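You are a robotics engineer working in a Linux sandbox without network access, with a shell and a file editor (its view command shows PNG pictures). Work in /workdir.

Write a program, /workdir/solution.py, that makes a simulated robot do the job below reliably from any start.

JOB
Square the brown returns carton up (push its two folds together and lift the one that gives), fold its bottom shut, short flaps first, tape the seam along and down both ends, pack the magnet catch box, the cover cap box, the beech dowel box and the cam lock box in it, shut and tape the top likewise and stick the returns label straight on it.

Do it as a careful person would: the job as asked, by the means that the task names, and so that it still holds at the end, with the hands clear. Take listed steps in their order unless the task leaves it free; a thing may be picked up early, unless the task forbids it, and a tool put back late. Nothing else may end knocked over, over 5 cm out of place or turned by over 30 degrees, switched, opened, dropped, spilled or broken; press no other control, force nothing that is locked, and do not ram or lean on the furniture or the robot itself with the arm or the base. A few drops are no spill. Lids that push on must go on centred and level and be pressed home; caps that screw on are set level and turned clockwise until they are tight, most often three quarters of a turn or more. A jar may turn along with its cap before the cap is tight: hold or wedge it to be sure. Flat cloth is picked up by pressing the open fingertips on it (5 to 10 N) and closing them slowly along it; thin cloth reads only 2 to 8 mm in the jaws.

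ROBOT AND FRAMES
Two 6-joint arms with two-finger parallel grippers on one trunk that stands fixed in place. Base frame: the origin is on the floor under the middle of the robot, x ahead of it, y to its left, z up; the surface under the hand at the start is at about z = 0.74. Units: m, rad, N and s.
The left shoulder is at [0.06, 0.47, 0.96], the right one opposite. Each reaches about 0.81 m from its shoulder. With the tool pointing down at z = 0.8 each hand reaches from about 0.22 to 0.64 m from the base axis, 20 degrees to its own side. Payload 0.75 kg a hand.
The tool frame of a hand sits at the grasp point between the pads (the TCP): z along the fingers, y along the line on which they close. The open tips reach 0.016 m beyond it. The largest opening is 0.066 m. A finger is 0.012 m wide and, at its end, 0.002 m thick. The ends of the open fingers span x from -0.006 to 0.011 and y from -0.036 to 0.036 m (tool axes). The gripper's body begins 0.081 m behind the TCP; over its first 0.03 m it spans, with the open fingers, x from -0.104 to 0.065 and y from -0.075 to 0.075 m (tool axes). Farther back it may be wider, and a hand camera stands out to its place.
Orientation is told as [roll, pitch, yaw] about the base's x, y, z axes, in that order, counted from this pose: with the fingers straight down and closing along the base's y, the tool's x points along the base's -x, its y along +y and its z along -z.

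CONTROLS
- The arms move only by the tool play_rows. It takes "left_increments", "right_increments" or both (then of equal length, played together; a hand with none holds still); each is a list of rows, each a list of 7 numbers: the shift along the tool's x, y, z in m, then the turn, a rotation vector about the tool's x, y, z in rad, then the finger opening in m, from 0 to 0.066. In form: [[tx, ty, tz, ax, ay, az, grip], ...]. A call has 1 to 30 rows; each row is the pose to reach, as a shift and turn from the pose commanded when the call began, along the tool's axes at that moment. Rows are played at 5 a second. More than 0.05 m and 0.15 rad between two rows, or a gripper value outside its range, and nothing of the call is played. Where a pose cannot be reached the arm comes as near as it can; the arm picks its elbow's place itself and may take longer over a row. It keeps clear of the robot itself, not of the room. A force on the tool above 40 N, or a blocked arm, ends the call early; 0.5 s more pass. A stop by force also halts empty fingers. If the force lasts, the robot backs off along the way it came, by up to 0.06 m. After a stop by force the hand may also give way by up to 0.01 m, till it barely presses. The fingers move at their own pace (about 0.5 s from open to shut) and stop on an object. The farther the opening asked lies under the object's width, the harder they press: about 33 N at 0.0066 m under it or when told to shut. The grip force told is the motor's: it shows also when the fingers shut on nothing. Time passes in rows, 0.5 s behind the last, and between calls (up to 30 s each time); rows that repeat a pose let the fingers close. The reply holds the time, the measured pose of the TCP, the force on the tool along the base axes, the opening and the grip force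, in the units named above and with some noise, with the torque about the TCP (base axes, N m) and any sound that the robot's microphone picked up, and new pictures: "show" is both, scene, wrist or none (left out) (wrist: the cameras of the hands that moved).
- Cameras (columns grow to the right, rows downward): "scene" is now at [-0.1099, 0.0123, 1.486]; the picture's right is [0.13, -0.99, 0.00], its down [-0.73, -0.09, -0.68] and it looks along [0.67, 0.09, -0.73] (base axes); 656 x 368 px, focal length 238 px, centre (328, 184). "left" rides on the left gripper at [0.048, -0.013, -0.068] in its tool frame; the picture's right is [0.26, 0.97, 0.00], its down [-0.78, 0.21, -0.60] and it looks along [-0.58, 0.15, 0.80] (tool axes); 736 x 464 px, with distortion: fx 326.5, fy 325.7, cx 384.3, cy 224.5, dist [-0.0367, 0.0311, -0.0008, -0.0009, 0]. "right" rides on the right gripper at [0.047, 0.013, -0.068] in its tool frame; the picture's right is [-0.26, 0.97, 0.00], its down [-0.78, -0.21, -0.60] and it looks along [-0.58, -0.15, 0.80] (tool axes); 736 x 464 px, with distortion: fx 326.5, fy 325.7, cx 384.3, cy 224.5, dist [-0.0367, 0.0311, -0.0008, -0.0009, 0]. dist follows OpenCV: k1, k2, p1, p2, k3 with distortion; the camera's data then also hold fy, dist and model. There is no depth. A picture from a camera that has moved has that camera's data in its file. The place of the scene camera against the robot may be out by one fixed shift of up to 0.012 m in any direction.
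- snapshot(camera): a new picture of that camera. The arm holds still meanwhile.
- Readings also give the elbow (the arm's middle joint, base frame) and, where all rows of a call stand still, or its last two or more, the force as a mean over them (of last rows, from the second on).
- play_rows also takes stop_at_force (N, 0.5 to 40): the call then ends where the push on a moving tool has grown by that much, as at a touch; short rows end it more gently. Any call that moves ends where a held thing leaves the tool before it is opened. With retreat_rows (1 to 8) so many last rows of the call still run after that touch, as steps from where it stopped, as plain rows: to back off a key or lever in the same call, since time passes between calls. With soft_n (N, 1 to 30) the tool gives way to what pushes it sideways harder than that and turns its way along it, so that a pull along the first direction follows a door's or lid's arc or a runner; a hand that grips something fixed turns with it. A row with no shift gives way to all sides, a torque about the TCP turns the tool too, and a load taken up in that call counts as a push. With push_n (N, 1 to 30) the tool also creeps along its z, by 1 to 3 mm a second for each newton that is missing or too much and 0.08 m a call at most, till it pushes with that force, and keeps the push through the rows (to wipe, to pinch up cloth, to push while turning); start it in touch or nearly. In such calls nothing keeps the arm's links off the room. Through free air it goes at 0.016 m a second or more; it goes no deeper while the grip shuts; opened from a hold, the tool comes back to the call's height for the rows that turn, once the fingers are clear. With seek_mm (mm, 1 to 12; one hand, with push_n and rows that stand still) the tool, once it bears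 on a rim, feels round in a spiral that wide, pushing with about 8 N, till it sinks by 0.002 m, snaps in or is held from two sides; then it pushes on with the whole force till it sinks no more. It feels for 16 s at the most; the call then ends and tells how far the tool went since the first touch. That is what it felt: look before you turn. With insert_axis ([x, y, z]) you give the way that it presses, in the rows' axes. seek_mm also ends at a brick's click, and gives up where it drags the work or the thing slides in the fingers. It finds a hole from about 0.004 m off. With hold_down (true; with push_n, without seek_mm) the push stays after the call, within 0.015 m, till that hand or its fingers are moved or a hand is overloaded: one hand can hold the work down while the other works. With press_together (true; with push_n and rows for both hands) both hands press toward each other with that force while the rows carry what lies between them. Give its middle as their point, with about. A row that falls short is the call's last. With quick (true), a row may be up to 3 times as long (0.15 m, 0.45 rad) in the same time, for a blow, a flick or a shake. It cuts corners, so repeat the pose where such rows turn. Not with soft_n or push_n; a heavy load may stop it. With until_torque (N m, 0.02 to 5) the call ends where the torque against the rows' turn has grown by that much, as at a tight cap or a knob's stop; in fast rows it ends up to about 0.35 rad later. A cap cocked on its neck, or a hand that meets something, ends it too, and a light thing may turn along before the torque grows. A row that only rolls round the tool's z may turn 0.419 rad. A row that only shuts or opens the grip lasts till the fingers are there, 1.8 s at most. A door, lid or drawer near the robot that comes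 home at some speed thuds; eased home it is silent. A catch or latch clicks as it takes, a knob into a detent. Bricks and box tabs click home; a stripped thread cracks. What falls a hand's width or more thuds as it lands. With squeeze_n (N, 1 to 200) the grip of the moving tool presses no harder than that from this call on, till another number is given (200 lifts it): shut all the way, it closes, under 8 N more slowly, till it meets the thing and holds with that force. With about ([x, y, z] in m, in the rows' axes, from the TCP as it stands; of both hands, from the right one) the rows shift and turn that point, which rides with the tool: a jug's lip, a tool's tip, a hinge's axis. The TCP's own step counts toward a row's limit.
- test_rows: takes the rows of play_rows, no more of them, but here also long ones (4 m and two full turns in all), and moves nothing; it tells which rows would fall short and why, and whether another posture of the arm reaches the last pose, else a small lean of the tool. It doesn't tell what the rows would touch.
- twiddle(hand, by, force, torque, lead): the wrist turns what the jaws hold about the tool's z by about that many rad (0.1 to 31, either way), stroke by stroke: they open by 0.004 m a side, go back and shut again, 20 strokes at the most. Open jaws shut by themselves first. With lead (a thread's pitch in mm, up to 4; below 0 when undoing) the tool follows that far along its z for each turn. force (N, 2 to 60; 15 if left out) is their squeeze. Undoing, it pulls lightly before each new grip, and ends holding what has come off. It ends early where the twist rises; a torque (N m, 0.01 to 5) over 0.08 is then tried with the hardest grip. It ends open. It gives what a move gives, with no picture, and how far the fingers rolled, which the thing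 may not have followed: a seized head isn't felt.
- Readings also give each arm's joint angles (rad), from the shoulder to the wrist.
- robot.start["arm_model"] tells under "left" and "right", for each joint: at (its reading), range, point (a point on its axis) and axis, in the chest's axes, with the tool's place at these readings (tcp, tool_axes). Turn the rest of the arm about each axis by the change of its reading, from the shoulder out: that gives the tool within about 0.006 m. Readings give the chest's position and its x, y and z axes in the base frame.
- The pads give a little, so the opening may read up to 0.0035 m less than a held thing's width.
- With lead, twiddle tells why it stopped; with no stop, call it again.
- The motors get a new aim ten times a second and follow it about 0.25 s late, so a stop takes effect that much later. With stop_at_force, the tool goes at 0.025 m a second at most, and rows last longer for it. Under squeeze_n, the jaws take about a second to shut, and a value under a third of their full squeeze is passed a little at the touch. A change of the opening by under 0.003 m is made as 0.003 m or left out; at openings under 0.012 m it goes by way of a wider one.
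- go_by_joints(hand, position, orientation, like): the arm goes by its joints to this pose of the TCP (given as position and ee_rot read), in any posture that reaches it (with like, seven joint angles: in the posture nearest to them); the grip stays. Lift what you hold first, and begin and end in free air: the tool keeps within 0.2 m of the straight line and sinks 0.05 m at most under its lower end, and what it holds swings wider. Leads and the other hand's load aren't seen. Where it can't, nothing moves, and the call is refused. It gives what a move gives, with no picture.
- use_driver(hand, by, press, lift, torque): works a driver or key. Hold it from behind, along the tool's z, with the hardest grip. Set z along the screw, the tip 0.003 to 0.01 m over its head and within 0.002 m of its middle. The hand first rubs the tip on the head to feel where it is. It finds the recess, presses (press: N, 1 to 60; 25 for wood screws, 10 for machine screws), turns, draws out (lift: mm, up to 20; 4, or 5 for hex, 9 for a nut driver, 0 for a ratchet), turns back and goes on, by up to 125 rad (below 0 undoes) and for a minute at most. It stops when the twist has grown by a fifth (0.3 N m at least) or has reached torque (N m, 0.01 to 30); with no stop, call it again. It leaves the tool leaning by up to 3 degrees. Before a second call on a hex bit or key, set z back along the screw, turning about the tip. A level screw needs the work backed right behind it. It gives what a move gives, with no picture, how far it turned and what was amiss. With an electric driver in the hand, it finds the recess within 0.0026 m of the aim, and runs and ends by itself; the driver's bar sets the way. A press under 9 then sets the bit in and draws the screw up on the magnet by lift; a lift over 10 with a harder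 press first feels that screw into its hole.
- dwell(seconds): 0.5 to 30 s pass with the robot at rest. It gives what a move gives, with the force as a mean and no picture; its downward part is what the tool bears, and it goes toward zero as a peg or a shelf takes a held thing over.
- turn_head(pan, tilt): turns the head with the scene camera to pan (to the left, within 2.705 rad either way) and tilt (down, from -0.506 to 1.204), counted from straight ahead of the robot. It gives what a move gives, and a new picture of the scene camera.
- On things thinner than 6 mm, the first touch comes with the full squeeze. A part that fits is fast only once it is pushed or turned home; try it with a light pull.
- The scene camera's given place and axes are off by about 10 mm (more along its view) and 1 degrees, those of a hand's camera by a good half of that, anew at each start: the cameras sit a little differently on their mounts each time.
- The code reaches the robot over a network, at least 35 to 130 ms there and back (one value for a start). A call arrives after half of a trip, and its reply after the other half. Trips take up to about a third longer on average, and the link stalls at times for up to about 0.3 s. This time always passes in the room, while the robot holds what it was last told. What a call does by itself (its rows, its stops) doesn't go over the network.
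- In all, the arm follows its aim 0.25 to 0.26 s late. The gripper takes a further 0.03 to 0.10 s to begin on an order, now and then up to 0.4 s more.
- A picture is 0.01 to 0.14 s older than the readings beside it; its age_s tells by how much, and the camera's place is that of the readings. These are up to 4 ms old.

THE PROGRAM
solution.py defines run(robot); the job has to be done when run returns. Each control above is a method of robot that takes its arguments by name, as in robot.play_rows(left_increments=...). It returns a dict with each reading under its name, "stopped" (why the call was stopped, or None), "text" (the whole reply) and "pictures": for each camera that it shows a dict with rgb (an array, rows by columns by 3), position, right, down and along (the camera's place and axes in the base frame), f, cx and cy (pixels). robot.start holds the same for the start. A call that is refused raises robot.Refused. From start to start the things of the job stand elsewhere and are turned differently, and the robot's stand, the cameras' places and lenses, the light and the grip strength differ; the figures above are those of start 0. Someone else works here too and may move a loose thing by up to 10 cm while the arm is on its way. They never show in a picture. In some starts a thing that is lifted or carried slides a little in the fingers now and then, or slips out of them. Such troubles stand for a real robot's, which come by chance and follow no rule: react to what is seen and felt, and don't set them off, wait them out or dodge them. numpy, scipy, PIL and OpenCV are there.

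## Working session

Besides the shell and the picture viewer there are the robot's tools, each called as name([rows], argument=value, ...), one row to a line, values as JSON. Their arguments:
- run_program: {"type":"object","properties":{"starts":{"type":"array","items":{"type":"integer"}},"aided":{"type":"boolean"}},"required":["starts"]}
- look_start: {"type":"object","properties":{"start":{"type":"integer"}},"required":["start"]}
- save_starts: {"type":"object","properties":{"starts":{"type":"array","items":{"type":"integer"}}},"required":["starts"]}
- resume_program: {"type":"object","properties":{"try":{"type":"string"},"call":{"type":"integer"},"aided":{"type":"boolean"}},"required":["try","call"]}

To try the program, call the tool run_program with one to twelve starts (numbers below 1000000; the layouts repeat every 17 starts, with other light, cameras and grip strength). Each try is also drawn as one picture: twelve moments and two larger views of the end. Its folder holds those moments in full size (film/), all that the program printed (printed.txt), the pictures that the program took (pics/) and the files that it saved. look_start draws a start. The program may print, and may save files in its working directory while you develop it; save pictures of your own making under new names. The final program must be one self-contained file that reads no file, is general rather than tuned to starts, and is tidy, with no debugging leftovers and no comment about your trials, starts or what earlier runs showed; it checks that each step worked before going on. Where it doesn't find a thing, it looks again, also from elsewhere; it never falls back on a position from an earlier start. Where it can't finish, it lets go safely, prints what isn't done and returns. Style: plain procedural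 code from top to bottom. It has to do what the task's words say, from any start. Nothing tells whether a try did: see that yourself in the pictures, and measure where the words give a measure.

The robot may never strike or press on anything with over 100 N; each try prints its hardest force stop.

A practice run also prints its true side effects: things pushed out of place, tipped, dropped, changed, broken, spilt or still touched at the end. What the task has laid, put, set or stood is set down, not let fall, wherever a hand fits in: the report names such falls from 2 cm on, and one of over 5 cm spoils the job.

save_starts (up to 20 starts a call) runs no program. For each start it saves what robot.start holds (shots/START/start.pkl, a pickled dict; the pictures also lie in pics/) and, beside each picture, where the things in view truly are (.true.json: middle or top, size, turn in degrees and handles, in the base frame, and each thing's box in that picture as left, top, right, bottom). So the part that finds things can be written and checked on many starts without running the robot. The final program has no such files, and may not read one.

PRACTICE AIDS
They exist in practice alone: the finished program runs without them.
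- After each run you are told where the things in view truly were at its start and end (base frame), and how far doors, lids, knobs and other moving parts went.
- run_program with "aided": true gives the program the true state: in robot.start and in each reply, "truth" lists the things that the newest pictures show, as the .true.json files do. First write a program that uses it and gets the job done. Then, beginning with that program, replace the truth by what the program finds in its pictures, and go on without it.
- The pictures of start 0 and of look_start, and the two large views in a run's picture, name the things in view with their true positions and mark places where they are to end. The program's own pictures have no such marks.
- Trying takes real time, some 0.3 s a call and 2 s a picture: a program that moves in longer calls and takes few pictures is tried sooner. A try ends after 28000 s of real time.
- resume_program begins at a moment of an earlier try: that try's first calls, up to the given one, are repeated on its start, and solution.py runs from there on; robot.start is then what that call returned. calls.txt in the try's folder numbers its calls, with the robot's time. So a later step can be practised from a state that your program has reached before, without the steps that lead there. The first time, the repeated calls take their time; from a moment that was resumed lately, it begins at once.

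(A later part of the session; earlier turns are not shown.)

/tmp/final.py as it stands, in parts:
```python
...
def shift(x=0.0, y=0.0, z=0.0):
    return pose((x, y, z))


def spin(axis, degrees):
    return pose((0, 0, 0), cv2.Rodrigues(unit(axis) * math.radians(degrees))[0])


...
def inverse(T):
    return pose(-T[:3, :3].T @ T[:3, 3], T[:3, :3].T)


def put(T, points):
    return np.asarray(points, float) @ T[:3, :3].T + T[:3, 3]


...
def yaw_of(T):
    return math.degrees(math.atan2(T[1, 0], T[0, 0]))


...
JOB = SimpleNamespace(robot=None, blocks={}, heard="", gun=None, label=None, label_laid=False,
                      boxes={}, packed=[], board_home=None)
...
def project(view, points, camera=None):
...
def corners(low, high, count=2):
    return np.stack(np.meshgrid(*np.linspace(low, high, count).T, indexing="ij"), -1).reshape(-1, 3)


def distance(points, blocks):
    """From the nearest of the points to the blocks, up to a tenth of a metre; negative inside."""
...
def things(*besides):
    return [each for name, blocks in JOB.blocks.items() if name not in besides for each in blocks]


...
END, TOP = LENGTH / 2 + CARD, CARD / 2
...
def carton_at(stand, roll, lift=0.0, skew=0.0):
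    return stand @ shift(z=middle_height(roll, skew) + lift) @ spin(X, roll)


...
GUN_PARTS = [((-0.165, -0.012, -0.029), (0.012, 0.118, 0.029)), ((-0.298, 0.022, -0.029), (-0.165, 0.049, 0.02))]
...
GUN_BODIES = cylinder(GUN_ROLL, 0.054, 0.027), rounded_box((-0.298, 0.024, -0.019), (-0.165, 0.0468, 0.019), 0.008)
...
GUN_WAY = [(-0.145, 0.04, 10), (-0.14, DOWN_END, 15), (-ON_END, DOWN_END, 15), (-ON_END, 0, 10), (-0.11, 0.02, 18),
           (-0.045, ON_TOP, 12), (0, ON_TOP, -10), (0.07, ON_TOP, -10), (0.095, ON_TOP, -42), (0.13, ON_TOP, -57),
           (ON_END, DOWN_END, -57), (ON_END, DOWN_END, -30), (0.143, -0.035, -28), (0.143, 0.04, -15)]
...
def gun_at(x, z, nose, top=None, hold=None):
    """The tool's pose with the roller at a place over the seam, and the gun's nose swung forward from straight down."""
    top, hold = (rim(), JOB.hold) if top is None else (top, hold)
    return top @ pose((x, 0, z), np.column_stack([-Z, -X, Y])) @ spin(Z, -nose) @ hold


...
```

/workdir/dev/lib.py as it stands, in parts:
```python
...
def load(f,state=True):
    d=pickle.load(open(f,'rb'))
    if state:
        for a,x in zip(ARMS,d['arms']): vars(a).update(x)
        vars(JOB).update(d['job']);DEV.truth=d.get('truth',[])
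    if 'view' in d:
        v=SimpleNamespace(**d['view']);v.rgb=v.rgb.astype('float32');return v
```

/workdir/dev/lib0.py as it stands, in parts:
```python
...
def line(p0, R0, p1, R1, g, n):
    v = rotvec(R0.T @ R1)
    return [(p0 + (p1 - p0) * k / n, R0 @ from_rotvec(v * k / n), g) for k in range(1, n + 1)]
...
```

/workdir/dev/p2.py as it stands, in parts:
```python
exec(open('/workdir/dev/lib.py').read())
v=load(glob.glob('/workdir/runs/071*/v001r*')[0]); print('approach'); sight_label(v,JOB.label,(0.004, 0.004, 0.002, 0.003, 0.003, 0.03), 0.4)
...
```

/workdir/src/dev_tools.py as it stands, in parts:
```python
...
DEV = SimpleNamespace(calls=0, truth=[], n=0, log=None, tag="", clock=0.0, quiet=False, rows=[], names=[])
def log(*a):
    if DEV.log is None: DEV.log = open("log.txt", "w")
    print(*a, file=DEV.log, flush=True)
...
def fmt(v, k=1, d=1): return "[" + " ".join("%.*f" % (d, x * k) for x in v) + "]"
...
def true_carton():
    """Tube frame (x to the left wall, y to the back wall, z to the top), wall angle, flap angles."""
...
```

View /workdir/dev/v.png

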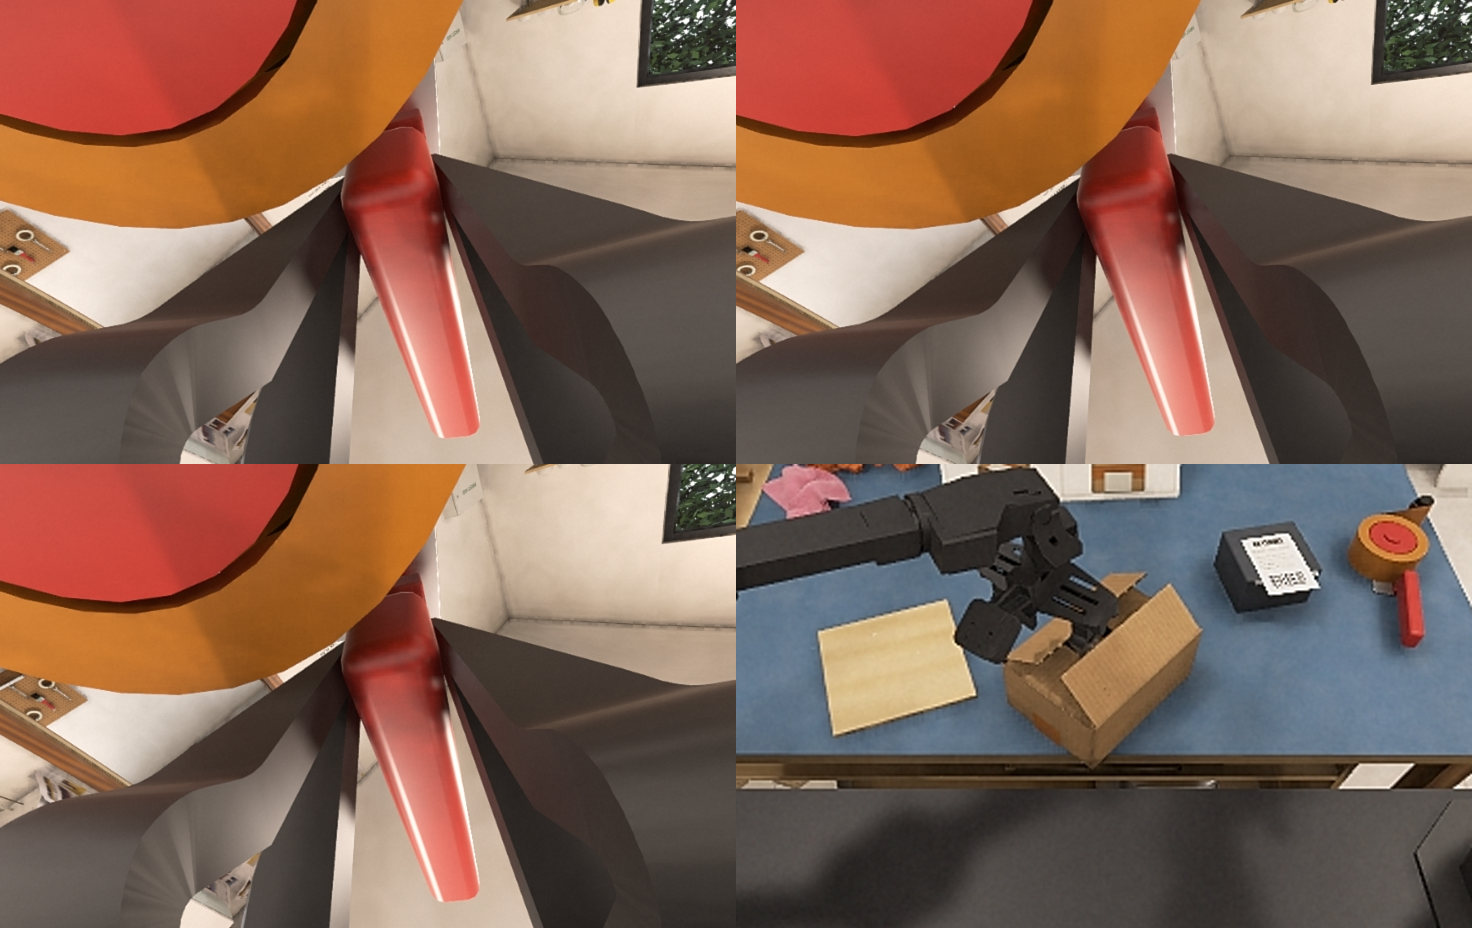

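```bash
cd /workdir; cat > dev/t2.py <<'EOF'
import re,sys
run=sys.argv[1]; which=sys.argv[2]
for s in sys.argv[3:]:
    on=False; out=[]; cur=''
    for l in open(f'runs/{run}_start{s}/log.txt'):
        if l.startswith('== '): on=l.split()[1]==which
        if not on: continue
        m=re.match(r'  R \[(\S+) (\S+)\] o \[(\S+) (\S+)\] off \[(\S+) (\S+) (\S+)\] \S+ \S+ w(\S+) T(\S+)',l)
        if m:
            x,z,ox,oz,fx,fy,fz,w,T=map(float,m.groups())
            if x<-115 and z<-10: cur+=' %d/%d%s'%(ox,round(T*100),'' if z==-48 else '^')
            elif not cur.endswith('…'): cur+='…'
        elif 'heard' in l and '!!' in l:
            t=l.split('heard:')[1]
            if not cur.endswith('…') or 'snap' in t: cur+=' '+''.join(w.strip()[0].upper() for w in t.split(','))
        elif 'TROUBLE' in l: out.append(cur+' ✗'); cur=''
    out.append(cur)
    for o in out[:3]:
        if o: print(s,o[:170])
EOF
python3 dev/t2.py 082 tape_shut2 104 106 108 109 111 118; echo; python3 dev/t2.py 082 tape_shut 102 104 106 108 109 110 111 114 117 118
```

```text
104  0/-14 R 0/34 SR 6/36 ✗
104  S 0/-12 0/37 RSR 5/39 ✗
104  S 0/-2 0/36 R 5/38 10/43 13/41 17/40 21/43 24/45 26/44 29/47 SR 29/53^ ✗
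106  0/-2 R 0/36 SR 5/46 ✗
106  S 0/-5 R 0/39 4/44 7/46 10/46 12/48 14/50 16/51 18/51 20/53 22/51 24/52 26/51 28/55 SR 26/58^ ✗
106  S 0/-8 R 0/37 5/41 9/42 SR 12/44 ✗
108  0/-3 0/37 R 5/49 7/45 SR 9/43 ✗
108  S 0/-1 R 0/34 6/45 SR 8/45 ✗
108  S 0/-6 0/35 RSR 5/43 ✗
109  0/-1 0/33 R 6/38 10/40 14/41 18/43 21/48 23/48 25/50 27/47 29/49 SR 29/53^ ✗
109  S 0/-1 0/38 R 5/40 SR 9/45 ✗
109  S 0/-3 0/35 R 5/40 9/44 SR 12/47 ✗
111  0/-11 0/31 R 7/47 SR 9/50 ✗
111  S 0/0 R 0/30 7/40 11/48 13/48 15/48 SR 17/50 ✗
111  S 0/-4 0/37 R 5/40 9/46 11/48 13/50 15/50 17/49 19/52 21/53 23/52 25/55 SR 23/64^ ✗
118  0/-4 0/47 2/45 R 4/44 7/46 10/46 12/49 14/50 16/50 18/49 20/53 22/50 24/48 26/52 28/51 30/54 R 28/59^ 26/60^… S… ✗
118  0/-2 0/54 -2/57^ -4/34^ 0/-9^ 0/-8 0/-8 0/52 R 3/46 7/48 11/51 14/54 17/55 19/52 22/56 24/55 26/56 28/59 30/60 30/65^ 28/63^… S… ✗
118  0/1 0/50 2/44 R 5/39 9/42 12/42 16/43 19/44 22/49 24/52 26/50 28/51 30/55 28/57^ 26/52^… S… ✗

102  0/-4 0/28 R 7/33 13/37 18/38 23/40 27/40 28/40^ R 26/56^… S
104  0/0 0/27 8/38 12/33 18/40 22/42 26/44 29/42 R 30/47^ R 28/71^… ✗
104  S 0/-18 0/20 8/36 13/40 17/43 20/47 22/40 26/37 R 29/48^ R 27/57^… ✗
104  S 0/-3 0/39 4/43 7/49 9/44 12/45 15/47 17/43 20/49 22/48 24/51 26/54 28/55 R 26/56^ R 24/46^… S
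106  0/2 0/37 5/40 9/47 11/47 13/50 15/49 17/52 19/51 21/55 R 19/63^ 17/63^… S
108  0/-6 0/35 6/44 8/44 11/46 13/42 17/43 20/44 23/46 25/47 27/49 29/51 R 29/52^ 27/52^… S
109  0/-8 0/19 8/36 13/40 17/39 22/39 26/45 28/43 R 30/54^ R 28/60^… S
110  0/2 0/35 6/40 10/47 12/51 14/53 16/53 18/53 20/55 R 18/69^ 16/58^… S
111  0/-10 0/28 R 7/44 10/47 12/48 14/51 16/53 18/53 20/53 22/55 20/60^ R 18/51^… S
114  0/-15 0/30 7/37 12/39 16/41 20/41 23/41 27/41 R 29/51^ 27/59^… S
117  0/-3 0/25 8/40 12/48 14/48 16/46 18/47 21/51 23/55 R 21/58^ 19/66^… S
118  0/-2 0/36 5/40 9/39 13/39 18/43 21/43 24/48 26/49 28/50 30/51 R 30/55^ R 28/69^… S
```

```bash
cd /workdir; cat > dev/t3.py <<'EOF'
import re,sys,glob
for d in sys.argv[1:]:
    cur=''; last=''
    for l in open(d+'/log.txt'):
        if l.startswith('== tape'): cur+=' |'
        m=re.match(r'  R \[(\S+) \S+ (\S+)\] off \[(\S+) (\S+) (\S+)\].* w(\S+) e5 (\S+)',l)
        if m:
            x,z,fx,fy,fz,w,T=map(float,m.groups())
            if x<-115 and z<-10: cur+=' %d/%d%s'%(fx,round(T*1.15),'' if z==-48 else '^')
            elif not cur.endswith('…'): cur+='…'
        elif 'heard' in l and '!!' in l:
            t=l.split('heard:')[1]
            if not cur.endswith('…') or 'snap' in t: cur+=' '+''.join(w.strip()[0].upper() for w in t.split(','))
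    if cur: print(d[5:],cur[:260])
EOF
python3 dev/t3.py runs/080_start* runs/07[0-9]_start*; dev/tp 082 104 1 200 | grep -A26 -m1 "R \[92 " | grep -v rip | cut -c1-75
```

```text
080_start1  | -1/-7 7/29 8/45^ 8/60^ 3/5^ 0/-1 -2/-10 R 5/54 9/47^ R 9/54^… S… | 0/-7 R 7/37 7/36^ 8/48^… S…
080_start10  | 1/-6 7/37 6/32^ 7/45^ 3/5^ 0/0 7/60 R 10/49^ 11/55^… S…
080_start13  | 0/3 6/34 7/41^ 7/56^ 2/8^ -1/-5 5/52 9/52^ 9/67^ 2/-7^ 0/-8 9/59 12/49^ 12/64^ 0/0^
080_start14  | 0/-5 10/24 8/36^ 8/45^ 0/-13^ -3/0 R 8/55 10/46^ 10/62^… S… | -1/-6 8/28 7/36^ 8/29^ 0/-9^ 0/-5 R 8/55 11/40^ R 12/41^… S…
080_start3  | 1/-1 10/34 R 6/41^ R 6/51^… S… | 0/-3 8/37 R 5/49^ R 5/56^… SR…
080_start8  | 0/-6 9/32 R 4/40^ R 5/61^… S…
070_start3  | 0/-8 R 5/34 6/49^ R 5/69^ R… S…
076_start14  | 0/-5 4/48 5/55^ 6/56^ 1/-6^ 0/3 6/52 9/54^ 11/56^ 1/-1^ -2/2 8/60 12/59^ 13/63^ 0/3^
076_start3  | 0/-1 9/33 R 6/39^ R 7/56^… S…
076_start8  | -1/-2 8/15 R 5/40^ 6/59^ R… S…
  R [92 14] o [0 3] off [1 -1 0] p1.3 a0.6 w21.6 T0.24 8
  R [98 14] o [0 3] off [1 2 -3] p0.9 a0.8 w21.6 T0.34 9
  R [105 14] o [0 3] off [1 1 -3] p0.5 a0.4 w21.6 T0.19 9
  R [117 16] o [0 0] off [1 2 -0] p0.2 a0.1 w21.6 T-0.23 9
  R [130 14] o [0 0] off [-0 1 2] p-0.2 a-0.4 w21.6 T-0.18 9
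  R [130 0] o [0 0] off [0 1 1] p0.3 a-0.7 w21.6 T-0.18 9
  R [128 -12] o [0 0] off [1 -0 -0] p0.6 a-0.9 w21.6 T-0.20 9
  R [121 -14] o [0 0] off [-1 3 -4] p0.5 a-0.9 w22.3 T-0.43 9
  R [121 -30] o [-1 0] off [-4 1 9] p-0.8 a-1.5 w22.3 T-0.36 10
  R [121 -30] o [-1 0] off [-4 1 -2] p1.8 a-1.7 w22.3 T-0.34 10
  R [121 -48] o [-3 0] off [-2 1 -1] p1.3 a-1.9 w22.7 T-0.37 10
  cut -50 w23.0 T-0.51
  cut -44 w23.0 T-0.30
  cut -38 w23.0 T-0.25
  cut -32 w23.0 T-0.41
  cut -26 w23.0 T-0.36
  cut -20 w23.4 T-0.48
  cut -14 w23.8 T-0.43
   TROUBLE the tape is not cut
     snap
   in hand 0.78 18 [9 -0 5 -4 95 -15] w21.6
   taping 1.00 turned 6
   in hand 0.62 1 [9 -0 4 -4 96 -20] w21.6
   taping 1.00 turned 6
  R [-126 -48] o [0 0] off [-0 2 -1] p0.0 a0.0 w21.6 T-0.18 0
```

```bash
cd /workdir; cat dev/lib.py; sed -n 1,140p src/e_fold.py | grep -n "def \|^[A-Z]" | head -50; for s in 102 106 108 109 110 111 114 117 118; do echo -n "$s "; dev/tp 082 $s 1 200 | grep "  cut" | tail -3 | tr -s ' \n' ' '; echo; done
```

```text
"""exec this to get the program's functions offline"""
import glob,pickle,sys
exec(''.join(open(f).read() for f in sorted(glob.glob('/workdir/src/?_*.py')))+open('/workdir/src/dev_tools.py').read())
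DEV.log=sys.stdout
def load(f,state=True):
    d=pickle.load(open(f,'rb'))
    if state:
        for a,x in zip(ARMS,d['arms']): vars(a).update(x)
        vars(JOB).update(d['job']);DEV.truth=d.get('truth',[])
    if 'view' in d:
        v=SimpleNamespace(**d['view']);v.rgb=v.rgb.astype('float32');return v
5:LENGTH, WIDTH, CARD, FLAP = 0.21, 0.15, 0.004, 0.076
6:LONG_WALL, SHORT_WALL = 0.101, 0.094
7:END, TOP = LENGTH / 2 + CARD, CARD / 2
8:UPRIGHT, LYING, UPSIDE_DOWN = 0, 90, 180
11:def middle_height(roll, skew=0.0):
17:def carton_at(stand, roll, lift=0.0, skew=0.0):
21:def carton_blocks(frame, skew, flaps):
39:def carton_points(roll):
45:def note_carton(stand, roll):
50:def upper_flaps():
55:def spot_carton(view, roll, skew):
72:def sight_carton(view, roll, skew, loose):
74:    def unpack(x):
77:    def blocks_at(x):
91:def see_carton(loose=1.0, others=()):
110:def check_carton_stayed():
115:def both(plans, part, squeeze=0.0, along=X, speed=0.08):
120:def together(found, room=1.0):
125:def take_places(planned, grips, what):
139:FLAT_POINTS = outline(rectangle((-0.127, -0.255), (0.127, 0.105), 0.005), 0.012)[0]
140:FOLD_GRIPS = (OPEN, 0.045)
102  cut -50 w22.1 T-0.39 cut -44 w22.3 T-0.40 
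106  cut -50 w21.8 T-0.38 cut -44 w21.8 T-0.51 cut -38 w22.1 T-0.51 
108  cut -50 w21.8 T-0.41 cut -44 w21.8 T-0.51 cut -38 w22.1 T-0.43 
109  cut -50 w22.6 T-0.48 cut -44 w22.6 T-0.53 
110  cut -50 w22.1 T-0.41 cut -44 w22.1 T-0.50 
111  cut -50 w21.9 T-0.47 cut -44 w21.9 T-0.40 cut -38 w22.2 T-0.37 
114  cut -50 w22.3 T-0.41 cut -44 w22.3 T-0.44 
117  cut -50 w22.0 T-0.50 cut -44 w22.1 T-0.40 cut -38 w22.1 T-0.55 
118  cut -50 w22.4 T-0.38 cut -44 w22.4 T-0.35 
```

```bash
cd /workdir; cat src/e_fold.py
```

```text
# ---------------------------------------------------------------- the carton

# A stand is a frame on the table under the carton's middle, with x along its length, toward the left hand.
LENGTH, WIDTH, CARD, FLAP = 0.21, 0.15, 0.004, 0.076
LONG_WALL, SHORT_WALL = 0.101, 0.094
END, TOP = LENGTH / 2 + CARD, CARD / 2
UPRIGHT, LYING, UPSIDE_DOWN = 0, 90, 180


def middle_height(roll, skew=0.0):
    """The height of the carton's middle as it rests on the table, rolled about its length from upright."""
    up, across = math.cos(math.radians(roll)), abs(math.sin(math.radians(roll)))
    return across * (WIDTH / 2 * math.cos(math.radians(skew)) + CARD) + abs(up) * (LONG_WALL / 2 + (CARD / 2 if up > 0 else FLAP))


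def carton_at(stand, roll, lift=0.0, skew=0.0):
    return stand @ shift(z=middle_height(roll, skew) + lift) @ spin(X, roll)


def carton_blocks(frame, skew, flaps):
    """The walls and flaps about the carton's middle.

    flaps has a row of angles for the top and one for the bottom: the two long flaps, then the two short ones.
    """
    blocks = []
    for wall, side in enumerate((-1, 1, -1, 1)):
        if wall < 2:
            face, span, height = spin(Z, -skew) @ shift(y=side * WIDTH / 2) @ spin(Z, skew + 90 * side), LENGTH, LONG_WALL
        else:
            face, span, height = shift(side * LENGTH / 2) @ spin(Z, 90 - 90 * side - skew), WIDTH, SHORT_WALL
        blocks.append(block(frame @ face, (0, -span / 2, -height / 2), (CARD, span / 2, height / 2)))
        for end, angle in zip((0, 180), flaps[:, wall]):
            hinge = frame @ face @ spin(X, end) @ shift(CARD / 2, 0, height / 2) @ spin(Y, -angle)
            blocks.append(block(hinge, (-CARD / 2, 0.002 - span / 2, 0), (CARD / 2, span / 2 - 0.002, FLAP)))
    return blocks


def carton_points(roll):
    """Points on the edges of the walls and flaps, in the frame of the stand."""
    blocks = carton_blocks(carton_at(np.eye(4), roll, skew=JOB.skew), JOB.skew, JOB.flaps)
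    return block_edges(blocks, 0.012)(blocks)[0]


def note_carton(stand, roll):
    JOB.stand, JOB.roll, points = stand, roll % 360, carton_points(roll)
    JOB.blocks["carton"] = [block(stand, points.min(axis=0), points.max(axis=0))]


def upper_flaps():
    """The angles of the flaps that are uppermost; writing to them changes what is known of the carton."""
    return JOB.flaps[int(JOB.roll == UPSIDE_DOWN)]


def spot_carton(view, roll, skew):
    """The stand, to a centimetre, near the known one at which the carton's outline best parts card from the rest."""
    vote, best = np.clip(4 * (hue(view) - 0.6), -1, 1), (-math.inf, None)
    moves = corners((-0.14, -0.14, 0), (0.14, 0.14, 0), 29)[::29]
    for turn in range(-48, 49, 8):
        stand = JOB.stand @ spin(Z, turn)
        blocks = carton_blocks(carton_at(stand, roll, skew=skew), skew, JOB.flaps)
        points, ahead = block_edges(blocks, 0.012)(blocks)
        sides = silhouette_sides(view, points, ahead, blocks, [])
        normals = (normals_at(project(view, points), project(view, ahead)) * sides[:, None])[sides != 0]
        pixels = project(view, points[sides != 0] + moves[:, None])
        score = np.nan_to_num(sample(vote, pixels - 3 * normals) - sample(vote, pixels + 3 * normals)).mean(axis=1)
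        score -= 0.5 * np.linalg.norm(moves, axis=1) + 0.002 * abs(turn)
        best = max(best, (score.max(), pose(moves[score.argmax()]) @ stand), key=lambda each: each[0])
    return best[1]


def sight_carton(view, roll, skew, loose):
    """Fits the carton. Gives the share of its outline that fits, and its stand, roll, skew and flaps."""
    def unpack(x):
        return stand @ shift(x[0], x[1]) @ spin(Z, x[2]), roll, skew + x[3], JOB.flaps + x[4:].reshape(2, 4)

    def blocks_at(x):
        moved, _, skewed, flaps = unpack(x)
        return carton_blocks(carton_at(moved, roll, skew=skewed), skewed, flaps)

    stand, play = spot_carton(view, roll, skew), np.full((2, 4), 0.5)
    play[int(roll == UPSIDE_DOWN)] = loose
    edges, hiding = block_edges(blocks_at(np.zeros(12)), 0.006), robot_blocks()
    sizes = np.r_[0.02, 0.02, 10, 2 + 6 * (roll == LYING), play.ravel()]
    x, share = fit_outline(view, warmth(view), lambda x: edges(blocks_at(x)), sizes, (8, 6, 4, 2.5, 2), 10,
                           lambda x: silhouette_sides(view, *edges(blocks_at(x)), blocks_at(x), hiding))
    compare_carton(*unpack(x), share)  #D
    return share, *unpack(x)


def see_carton(loose=1.0, others=()):
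    """Finds the carton anew, and its upper flaps within about so many degrees. Gives how far it had moved.

    Where it does not look as expected, the other pairs of roll and skew are tried as well.
    """
    for _ in range(3):
        view = look()
        found = [sight_carton(view, JOB.roll, JOB.skew, loose)]
        found += [sight_carton(view, *other, loose) for other in others if found[0][0] < 0.85]
        share, stand, roll, skew, flaps = max(found, key=lambda each: each[0] + 0.06 * (each is found[0]))
        if share > 0.55:
            moved = np.abs(put(stand, (END * X, -END * X)) - put(JOB.stand, (END * X, -END * X))).max()
            JOB.skew, JOB.flaps = skew, flaps
            note_carton(stand, roll)
            return moved
        take(JOB.robot.dwell(seconds=1.0))
    raise Trouble("the carton is not to be seen as it should stand")


def check_carton_stayed():
    if see_carton() > 0.008:
        raise Lost("the carton has been moved")


def both(plans, part, squeeze=0.0, along=X, speed=0.08):
    """Takes both hands through a part of their plans, pressing toward each other."""
    glide(*((arm, plan[part], -squeeze * arm.side * along) for arm, plan in zip(ARMS, plans)), speed=speed)


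def together(found, room=1.0):
    """The merit, the plans and the first postures of what was found for each arm."""
    return min(room, *(each[0] for each in found)), [each[1] for each in found], [each[2] for each in found]


def take_places(planned, grips, what):
    """Brings both hands to the beginnings of their plans."""
    score, plans, starts = planned
    log("   places", what, round(score, 2))  #D
    if score <= 0:
        raise Trouble(f"the arms find no way to {what}")
    for arm, plan, posture, grip in zip(ARMS, plans, starts, grips):
        arm.grip = grip
        swing(arm, plan[0], posture)
    return plans


# ---------------------------------------------------------------- squaring up

FLAT_POINTS = outline(rectangle((-0.127, -0.255), (0.127, 0.105), 0.005), 0.012)[0]
FOLD_GRIPS = (OPEN, 0.045)

# By how much the right fold is lifted, step by step, and how hard the folds are pushed together.
BREAKING = [(0, 10), (0.008, 14), (0.012, 16), (0.015, 18), (0.015, 18), (0.01, 20), (0.01, 22), (0, 24), (0, 26), (0, 28)]

# The opening angle, the tilt, the two hands' leans, the part of the way to the goal, and the squeeze.
SQUARING = [(22, 0, 25, 22, 0, 16), (35, 0.5, 25, 22, 0.05, 11), (60, 1, 30, 22, 0.55, 6), (85, 1, 42, 22, 1, 4),
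            (105, 15, 50, 34, 1, 3), (137, 42, 60, 58, 1, 3.5), (105, 12, 50, 32, 1, 1.5), (90, 0, 44, 24, 1, 0)]


def see_flat(near=None):
    """The flat carton's pose as the scene camera sees it, near a pose or anywhere; None where it does not lie flat."""
    view = look()
    flat = spot_flat_carton(view) if near is None else near
    sight = None if flat is None else sight_flat_carton(view, flat, 8)
    if sight:
        def moved(x):
            return flat @ nudge((x[0], x[1], 0, 0, 0, x[2]))

        def misfit(x):
            return sight[1] @ twist_of(inverse(moved(x) @ sight[0]) @ view.camera)

        x = solve(misfit, vec(0.1, 0.1, 0.5), 15.0, rounds=2)[0]
        log("    flat", fmt(moved(x)[:2, 3], 1, 3), "%.1f" % yaw_of(moved(x)), "misfit %.1f" % np.linalg.norm(misfit(x)), "ERR", fmt((moved(x) - true_flat())[:2, 3], 1000) if true_carton()[0] is not None else "")  #D
        return moved(x) if np.linalg.norm(misfit(x)) < 15 else None


def check_flat_stayed(flat):
    seen = see_flat(flat)
    if seen is None or np.abs(put(seen, FLAT_POINTS) - put(flat, FLAT_POINTS)).max() > 0.006:
        raise Lost("the carton has been moved")


def front_corner(point, heading, lean):
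    """The leaning fingers' pose with the leading corners of their tips at a point."""
    return fingers(point, heading, lean) @ shift(x=0.003)


def astride(point, lean):
    """The right hand's pose with its outer fingertip at a point, and the inner one over the carton."""
    return fingers(point, 90, lean, 90) @ shift(y=FOLD_GRIPS[1] / 2)


def at_fold(arm, flat, gap, height):
    """The arm's fingertips beside the flat carton's fold on its side, at a height over the table."""
    if arm is LEFT:
        return flat @ front_corner((0, LENGTH / 2 + gap, 0.006 + height), -90, 23)
    return flat @ astride((0, -LENGTH / 2 - WIDTH - gap, 0.0025 + height), 22)


def fold_grips(flat, angle, tilt, left_lean, right_lean):
    """Both hands' poses at the folds, with the carton opened to an angle and tilted up on its lower right edge."""
    edge = vec(0, -LENGTH / 2, CARD)
    left = edge + LENGTH * spin(X, tilt)[:3, 1] + 0.0035 * Z
    right = edge - WIDTH * spin(X, tilt - angle)[:3, 1] + 0.0015 * Z
    return flat @ front_corner(left, -90, left_lean), flat @ astride(right, right_lean)


def plan_at_folds(ways):
    """The merit of a way for each hand, for the fingers as well as for the arms."""
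    room = min(distance(np.concatenate([put(T, finger_points(grip)) for T in way]), things("carton"))
               for way, grip in zip(ways, FOLD_GRIPS))
    return together([best_plan(arm, [way], obstacles("carton")) for arm, way in zip(ARMS, ways)], room / 0.015)


def plan_breaking(flat):
    return plan_at_folds([[at_fold(arm, flat, *stop) for stop in ((0.012, 0.08), (0.009, 0.03), (0.006, 0.003))] for arm in ARMS])


def plan_opening(flat, goal):
    return plan_at_folds(list(zip(*(fold_grips(blend(flat, goal, key[4]), *key[:4]) for key in SQUARING))))


def dragging_way(start, goal, stance):
    way = [blend(start, goal, part) @ stance for part in (0, 0.33, 0.67, 1)]
    return [raised(way[0], 0.05), *way, raised(way[-1], 0.06)]


def drag(arms, plans, force):
    """Sets the fingertips flat on a thing, and draws it over the table."""
    glide(*((arm, [raised(plan[1], 0.005)]) for arm, plan in zip(arms, plans)), speed=0.05)
    settle(*arms)
    feel(*((arm, -0.0015 * Z) for arm in arms))
    ways = [[raised(T, (arm.goal - plan[1])[2, 3]) for T in plan[1:]] for arm, plan in zip(arms, plans)]
    glide(*((arm, [way[0]] * 2, -force * Z) for arm, way in zip(arms, ways)))
    glide(*((arm, way[1:-1]) for arm, way in zip(arms, ways)), speed=0.04)
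    glide(*((arm, [way[-2], way[-2]], 0 * Z) for arm, way in zip(arms, ways)))
    glide(*((arm, way[-1:]) for arm, way in zip(arms, ways)))
    park(*arms)


def plan_dragging(flat, goal):
    spots = {"left": [(-0.01, 0.06, 0.01), (-0.07, 0.06, 0.01), (-0.09, 0.08, 0.01)],
             "right": [(-0.01, -0.18, 0.015), (-0.06, -0.21, 0.015), (0.03, -0.12, 0.015)]}
    return together([best_plan(arm, [dragging_way(flat, goal, fingers(spot, -heading * arm.side, 4))
                                     for spot in spots[arm.name] for heading in (60, 90, 30)], obstacles("carton"), 0.4)
                     for arm in ARMS])


def drag_flat(flat, goal):
    plans = take_places(plan_dragging(flat, goal), (0.04, 0.04), "draw the flat carton clear")
    check_flat_stayed(flat)
    drag(ARMS, plans, 7)


def between_tips(poses):
    """From the right hand's outer fingertip to the left hand's fingertips."""
    return put(poses[0], TIP * Z) - put(poses[1], (0, -FOLD_GRIPS[1] / 2, TIP))


def break_open(flat):
    """Pushes the flat carton's two folds together and lifts the right one, until it gives. Gives the carton's pose.

    The left fingertips stand on the table. The right one pushes level with the crease: any lower, the card locks.
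    """
    plans, inward = take_places(plan_breaking(flat), FOLD_GRIPS, "get at the carton's folds"), flat[:3, 1]
    check_flat_stayed(flat)
    both(plans, slice(1, None), speed=0.06)
    settle(LEFT, RIGHT)
    feel((LEFT, -0.0015 * Z), (RIGHT, -0.0015 * Z))
    log("   TOUCH", fmt([(arm.goal - at_fold(arm, flat, 0, 0))[2, 3] for arm in ARMS], 1000))  #D
    glide((LEFT, [LEFT.goal] * 2, -5 * Z), (RIGHT, [raised(RIGHT.goal, 0.0015)] * 2))
    feel((RIGHT, 0.003 * inward))
    log("   LOW %.1f" % (1000 * np.linalg.norm(between_tips((LEFT.pose, RIGHT.pose)))), fmt(miss(LEFT), 1000), fmt(miss(RIGHT), 1000))  #D
    move(RIGHT, pose(-0.005 * inward) @ RIGHT.goal, pose(0.0065 * Z - 0.005 * inward) @ RIGHT.goal)
    settle(RIGHT, within=0.0007)
    log("   UP", fmt(miss(RIGHT), 1000))  #D
    feel((RIGHT, 0.002 * inward))
    span, low = np.linalg.norm(between_tips((LEFT.pose, RIGHT.pose))), RIGHT.goal
    log("   SPAN %.1f" % (1000 * span), fmt(miss(LEFT), 1000), fmt(miss(RIGHT), 1000)); peek("c", RIGHT)  #D
    for lift, squeeze in BREAKING:
        along = unit(between_tips((LEFT.pose, RIGHT.pose)))
        give_way(RIGHT, along)
        lifted = pose(lift * unit(Z - along * along[2])) @ RIGHT.goal
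        glide((LEFT, [LEFT.goal] * 3, -6 * Z - squeeze * along),
              (RIGHT, [blend(RIGHT.goal, lifted, part) for part in (0.33, 0.67, 1)], squeeze * along))
        across = between_tips((LEFT.pose, RIGHT.pose))
        shrunk, height = span - np.linalg.norm(across), -across[2]
        log("   B", squeeze, "h %.0f" % (1000 * height), "shrunk %.1f" % (1000 * shrunk), fmt(miss(LEFT), 1000), fmt(miss(RIGHT), 1000), "F", fmt(LEFT.force, 1, 0), fmt(RIGHT.force, 1, 0), "w%.1f" % (1000 * RIGHT.width)); peek("b")  #D
        if shrunk > 0.015 and height < 0.03:
            raise Trouble("the fingers slip off the carton's folds")
        if shrunk > 0.009 and height > 0.04:
            return flat @ shift(y=(LEFT.pose - at_fold(LEFT, flat, 0, 0))[:3, 3] @ inward)
    glide((LEFT, [LEFT.goal], -5 * Z - 8 * inward), (RIGHT, [low], 8 * inward), speed=0.04)
    raise Trouble("the carton does not open")


def open_past_square(flat, goal, keys):
    """Takes the folds through the keys, well past square, so that the carton springs back square."""
    for before, after in zip(keys, keys[1:]):
        grips = [fold_grips(blend(flat, goal, key[4]), *key[:4]) for key in np.linspace(before, after, 5)[1:]]
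        both(list(zip(*grips)), slice(None), after[5], unit(between_tips(grips[-1])), 0.06)
        log("   A", after[0], fmt(miss(LEFT), 1000), fmt(miss(RIGHT), 1000), "F", fmt(LEFT.force, 1, 0), fmt(RIGHT.force, 1, 0), "w%.1f" % (1000 * RIGHT.width)); peek("phi%d" % after[0])  #D
        if after[0] > 130:
            take(JOB.robot.dwell(seconds=5))
    away = [shift(*(0.02 * arm.side * goal[:3, 1] + 0.01 * Z)) @ arm.goal for arm in ARMS]
    both([[T] for T in away], slice(None), speed=0.05)
    glide((LEFT, [shift(y=0.03, z=0.15) @ away[0]]), (RIGHT, [raised(away[1], 0.06)]), speed=0.2)
    JOB.skew = -1.5
    note_carton(goal @ spin(Z, 90), LYING)


# ---------------------------------------------------------------- moving the carton

def clasp(arm, spot, bearing, twirl):
    """The open fingertips flat on the short wall at the arm's end, the hand tilted a little toward a bearing."""
    return (pose(arm.side * END * X + spot) @ spin(X, bearing) @ spin(Z, 90 + 90 * arm.side) @ shift(-0.0007)
            @ fingers((0, 0, 0), 0, 83, twirl))


def cage(arm, diagonal, roll, lean, twirl):
    """The open fingers astride an upright corner at the arm's end."""
    upright = spin(X, -roll) @ spin(Z, 90 - 90 * arm.side)
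    corner = upright @ shift(END, diagonal * (WIDTH / 2 + CARD), 0.025) @ spin(Z, 45 * diagonal)
    return corner @ fingers((0.006 * math.cos(math.radians(lean)) - OPEN / 2, 0, 0), 180, lean, twirl)


def plan_carrying(way, grips, outward, leeway_out):
    """Plans for both hands to come in along the outward line, take the carton through a list of poses, and leave."""
    found = []
    for arm in ARMS:
        out, options = pose(arm.side * leeway_out * outward), []
        for grip in grips(arm):
            options.append([way[0] @ out @ grip, *(carton @ grip for carton in way), way[-1] @ out @ grip,
                            raised(way[-1] @ out @ grip, 0.01)])
        found.append(best_plan(arm, options, obstacles("carton")))
    room = room_for(put(inverse(carton_at(np.eye(4), UPRIGHT)), carton_points(UPRIGHT)), way[2:])
    return together(found, room)


def plan_turn(start, first_roll, goal, last_roll):
    """A turn about the carton's length by a quarter or not at all, held between the hands by its short walls."""
    way = [carton_at(blend(start, goal, part), first_roll + (last_roll - first_roll) * part, 0.015)
           for part in np.linspace(0, 1, 9)]
    way = [carton_at(start, first_roll), *way, carton_at(goal, last_roll, 0.003)]
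    up = sum(spin(X, -roll)[:3, 2] for roll in {first_roll, last_roll})
    spot = up * (0, 0.033, 0.036 if up[2] > 0 else 0.005)
    return plan_carrying(way, lambda arm: [clasp(arm, spot, offset - (first_roll + last_roll) / 2, twirl)
                                           for offset in (45, -45, 30, -30) for twirl in (0, 180)], X, 0.022)


def plan_slide(start, goal, roll):
    """A slide on the table, with the hands astride opposite corners. Flaps that stand up need them to lean well.

    On its side the carton has no upright corners, and is carried instead.
    """
    if roll % 180:
        return plan_turn(start, roll, goal, roll)
    way = [carton_at(blend(start, goal, part), roll) for part in np.linspace(0, 1, 7)]
    leans = (55, 47, 40, 62) + (32, 25) * int(JOB.flaps[int(roll == UPSIDE_DOWN)].min() > 80)
    return max((plan_carrying(way, lambda arm: [cage(arm, diagonal, roll, lean, 0) for lean in leans],
                              spin(X, -roll)[:3, :3] @ unit((1, diagonal, 0)), 0.025) for diagonal in (-1, 1)),
               key=lambda each: each[0])


def carry(planned, squeeze, what):
    plans = take_places(planned, (OPEN, OPEN), what)
    check_carton_stayed()
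    first, last = (unit(plans[0][k][:3, 3] - plans[0][k + step][:3, 3]) for k, step in ((0, 1), (-2, -1)))
    both(plans, slice(1, 2), speed=0.04)
    both([[plan[1]] * 3 for plan in plans], slice(None), squeeze, first)
    both(plans, slice(2, -3), squeeze, last)
    both(plans, slice(-3, -2), squeeze, last, 0.03)
    both([[plan[-3]] * 3 for plan in plans], slice(None))
    both(plans, slice(-2, None), speed=0.06)


def turn_carton(stand, roll):
    before = JOB.roll
    carry(plan_turn(JOB.stand, before, stand, roll), 8, "turn the carton")
    note_carton(stand, roll)
    see_carton(others=[(before, JOB.skew)])
    if JOB.roll == before:
        raise Trouble("the carton has not turned over")


def slide_carton(stand):
    carry(plan_slide(JOB.stand, stand, JOB.roll), 8 if JOB.roll % 180 else 4, "slide the carton")
    note_carton(stand, JOB.roll)
    see_carton()
```

```bash
cd /workdir; cat > dev/w1.py <<'EOF'
# rectify the end walls / top from scene views
exec(open('/workdir/dev/lib.py').read())
ims=[]
for f in sys.argv[2:]:
    f=sorted(glob.glob(f))[-1]; v=load(f); K,phi,fl=true_carton()
    fr=carton_at(JOB.stand,JOB.roll,skew=JOB.skew)
    side={'B':1,'A':-1}[sys.argv[1]]
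    u,w=np.meshgrid(np.arange(-0.085,0.085,0.0005),np.arange(0.06,-0.06,-0.0005))
    pts=put(fr@shift(side*END)@spin(Z,-JOB.skew),np.stack([0*u,u,w],-1).reshape(-1,3))
    px=project(v,pts).reshape(*u.shape,2).astype('float32')
    im=cv2.remap(v.rgb,px[...,0],px[...,1],cv2.INTER_CUBIC).clip(0,255).astype('uint8').copy()
    for k in range(-5,6): cv2.line(im,(0,120+20*k),(8,120+20*k),(255,255,255))
    cv2.putText(im,f.split('start')[1][:14]+' r%d'%JOB.roll,(12,12),0,0.4,(255,255,255)); ims.append(im)
while len(ims)%4: ims.append(ims[0]*0)
cv2.imwrite('dev/v.png',np.vstack([np.hstack(ims[k:k+4]) for k in range(0,len(ims),4)])[...,::-1])
EOF
python3 dev/w1.py B runs/082_start{102,106,108,109,110,111,117,118}/'v*s_tape_shut.pkl'
```

```text
(no output)
```

View /workdir/dev/v.png

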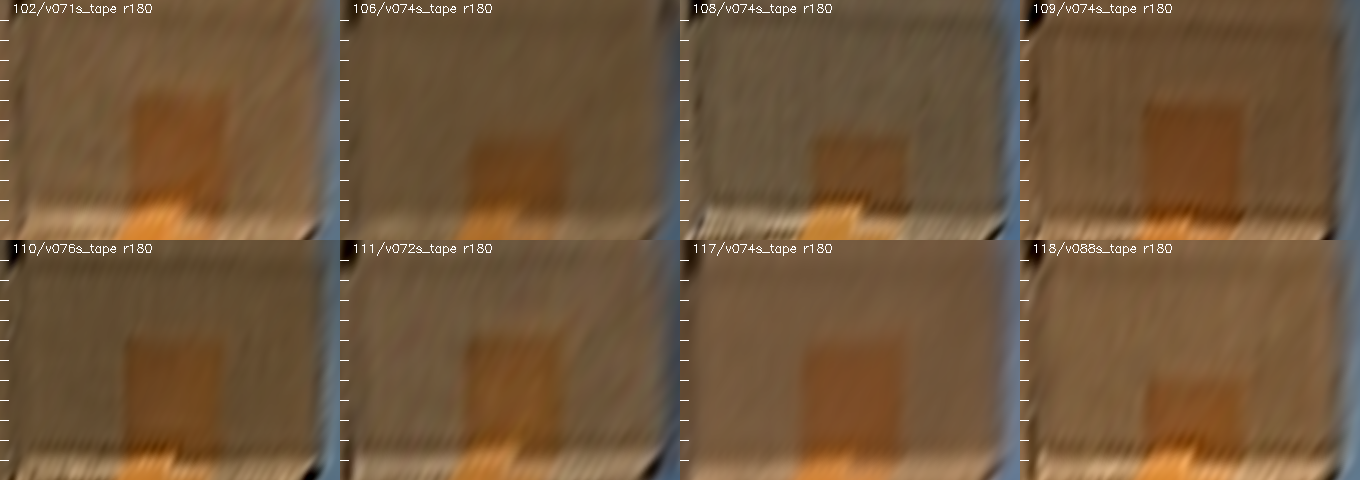

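```bash
cd /workdir; awk '/^== /{on=($2=="tape_shut2")} on' runs/082_start117/log.txt | grep -B4 -m1 "R \[-126" | cut -c1-150; ls runs/082_start117/film; python3 - <<'EOF'
exec(open('/workdir/dev/lib.py').read())
v=load(sorted(glob.glob('runs/082_start117/v*r_tape_shut2*'))[2])
print(fmt(JOB.stand[:2,3],1,3),yaw_of(JOB.stand))
for k in range(4):
    T=gun_at(*GUN_WAY[k]); g=T@inverse(JOB.hold)
    pts=put(g,np.concatenate([corners(l,h,6) for l,h in GUN_PARTS]))
    print(k,{n:round(distance(pts,b),3) for n,b in JOB.blocks.items()},'roll',round(distance(put(g,GUN_BODIES[0]),things('carton','gun')),3))
for t in DEV.truth: print(t['name'],t.get('centre'),t.get('size'),t.get('yaw')) if 'feeder' in t['name'] or 'label' in t['name'] else 0
print([(fmt(inverse(f)[:3,3],1,3),h) for f,h in JOB.blocks['feeder']])
EOF
```

```text
   in hand 0.49 18 [-4 0 -1 20 20 -2] w21.7
   taping 0.60 turned 2
    579 r p[0.550 -0.201 0.976] e[3.6 -3.3 18.1] r[1.9 -1.2 -0.5] f[-6 -3 9] w21.8 q[0.3 0.5 2.1 -0.5 -1.1 0.6]
    580 r p[0.545 -0.196 0.978] e[8.2 -8.4 20.2] r[0.6 -2.9 -1.4] f[12 -1 0] w21.7 q[0.3 0.4 2.1 -0.4 -1.1 0.5]
  R [-126 -48] o [0 0] off [-17 -9 19] p0.0 a0.0 w21.7 T0.16 0
00_0s.png
01_185s.png
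02_403s.png
03_570s.png
04_695s.png
05_890s.png
06_964s.png
07_1045s.png
08_1139s.png
09_1234s.png
10_1342s.png
11_1426s.png
[0.385 -0.047] 135.2581381063654
0 {'card': np.float64(0.058), 'board': 0.1, 'feeder': np.float64(0.031), 'carton': np.float64(0.034)} roll 0.067
1 {'card': np.float64(0.053), 'board': 0.1, 'feeder': np.float64(-0.033), 'carton': np.float64(0.014)} roll 0.009
2 {'card': np.float64(0.067), 'board': 0.1, 'feeder': np.float64(-0.033), 'carton': np.float64(-0.005)} roll 0.009
3 {'card': np.float64(0.075), 'board': 0.1, 'feeder': np.float64(-0.009), 'carton': np.float64(-0.004)} roll 0.064
returns label [0.514, -0.235, 0.815] [0.076, 0.114, 0.0] -90.0
[('[0.542 -0.236 0.782]', array([0.06  , 0.06  , 0.0375]))]
```

```bash
cd /workdir; for s in 102 114; do awk '/^== /{on=($2=="open_top")} on' runs/082_start$s/log.txt | grep -v "^    [0-9]* [lr] p" | head -16 | cut -c1-150; done; echo; awk '/^== /{on=($2=="square_up")} on' runs/082_start107/log.txt | grep -B3 -A3 -m1 '!!' | cut -c1-170;  awk '/^== /{on=($2=="square_up")} on' runs/082_start107/log.txt | grep -v "^    [0-9]* [lr] p" | head -24 | cut -c1-130
```

```text
== open_top call 326 t=663 real 1062
   ready pack the carton -inf
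   PLACE pack the carton 0.40 (0.365 -0.010 133)
   PLACE slide the carton 0.44 (0.350 -0.076 109)
   places slide the carton 0.44
    route 3 -0.032 [0.016 0.015]
   TROUBLE the left arm finds no free way
  v078s_open_top t=684 K[0.366 -0.101 0.792] x[0.08 1.00 0.00] z[0.00 -0.00 1.00] phi=87.7 rb=91
    carton r0 (0.365 -0.099 85.2) skew -3.5 flaps [0 -2 -2 1] share 0.77 ERR [-1.9 2.2] 0.0 skew -2.3
   ready pack the carton -inf
   PLACE pack the carton 0.40 (0.365 -0.010 133)
   PLACE slide the carton 0.43 (0.350 -0.075 109)
   places slide the carton 0.43
    route 2 -0.031 [0.1   0.015]
   TROUBLE the left arm finds no free way
  v079s_open_top t=696 K[0.366 -0.101 0.792] x[0.08 1.00 0.00] z[0.00 -0.00 1.00] phi=87.7 rb=91
== open_top call 372 t=750 real 1205
   ready pack the carton -inf
   PLACE pack the carton 0.50 (0.365 -0.010 133)
   PLACE slide the carton 0.44 (0.339 -0.076 110)
   places slide the carton 0.44
    route 3 -0.021 [0.019 0.015]
   TROUBLE the left arm finds no free way
  v084s_open_top t=773 K[0.346 -0.107 0.792] x[0.06 1.00 0.00] z[-0.00 -0.00 1.00] phi=87.6 rb=90
    carton r0 (0.343 -0.101 86.4) skew -3.5 flaps [-0 -3 -1 2] share 0.76 ERR [-3.0 5.9] 0.1 skew -2.4
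   ready pack the carton -inf
   PLACE pack the carton 0.50 (0.365 -0.010 133)
   PLACE slide the carton 0.44 (0.339 -0.076 110)
   places slide the carton 0.44
    route 2 -0.021 [0.1   0.015]
   TROUBLE the left arm finds no free way
  v085s_open_top t=785 K[0.346 -0.107 0.792] x[0.06 1.00 0.00] z[-0.00 -0.00 1.00] phi=87.6 rb=90

    100 l p[0.323 0.097 0.748] e[-0.1 -1.1 0.6] r[-0.2 0.1 -0.1] f[-5 5 4] w65.9 q[0.9 0.5 2.0 0.7 0.3 -1.0]
    100 r p[0.415 -0.233 0.763] e[0.7 11.2 9.4] r[1.1 -1.5 1.3] f[-16 13 30] w40.6 q[0.4 0.5 1.9 0.6 0.7 -0.3]
    101 r p[0.414 -0.231 0.764] e[-0.2 13.4 10.4] r[1.1 -1.6 1.6] f[0 1 2] w41.0 q[0.4 0.5 1.9 0.6 0.7 -0.3]
    !! stopped in row 1 (right hand): the force on the tool passed its limit at 40 N (the readings are from after the stop); the commanded pose is now the measured one st
   TROUBLE stopped in row 1 (right hand): the force on the tool passed its limit at 40 N (the readings are from after the stop); the commanded pose is now the measured on
    102 l p[0.323 0.096 0.749] e[-0.1 -0.2 0.1] r[-0.1 0.1 0.1] f[3 -2 -4] w65.9 q[0.9 0.5 2.0 0.7 0.3 -1.0]
    102 r p[0.414 -0.230 0.765] e[0.0 0.5 0.2] r[0.1 0.0 -0.1] f[-3 1 4] w44.5 q[0.4 0.5 1.9 0.6 0.7 -0.3]
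== square_up call 75 t=156 real 192
  v032s_square_up t=156 K[0.378 -0.097 0.783] x[-0.78 0.48 0.41] z[0.63 0.55 0.55] phi=90.0 
flat score 0.72
   sight 175 0.1
    flat [0.366 -0.012] 27.2 misfit 1.0 ERR [-15.0 33.5]
   PLACE get at the carton's folds 0.50 (0.351 -0.012 13)
   places draw the flat carton clear 0.89
  v033s_square_up t=164 K[0.399 -0.082 0.746] x[-0.46 0.89 -0.00] z[0.89 0.46 0.00] phi=2.0 
   sight 139 0.11
    flat [0.366 -0.012] 27.2 misfit 1.4 ERR [1.2 3.5]
  v034s_square_up t=183 K[0.370 -0.088 0.746] x[-0.26 0.97 0.00] z[0.97 0.26 -0.00] phi=2.0 
flat score 0.72
   sight 167 0.1
    flat [0.352 -0.012] 14.9 misfit 2.1 ERR [1.0 3.5]
   PLACE open the carton 0.50 (0.375 -0.006 101)
   places get at the carton's folds 0.39
  v035s_square_up t=190 K[0.371 -0.088 0.746] x[-0.26 0.97 -0.00] z[0.97 0.26 -0.00] phi=2.0 
   sight 166 0.1
    flat [0.352 -0.012] 14.8 misfit 1.8 ERR [1.0 3.6]
    !! stopped in row 1 (right hand): the force on the tool passed its limit at 40 N (the readings are from after the stop); the c
   TROUBLE stopped in row 1 (right hand): the force on the tool passed its limit at 40 N (the readings are from after the stop); t
  v036s_square_up t=209 K[0.371 -0.088 0.747] x[-0.25 0.97 0.00] z[0.97 0.25 0.00] phi=2.0 
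flat score 0.72
   sight 167 0.07
```

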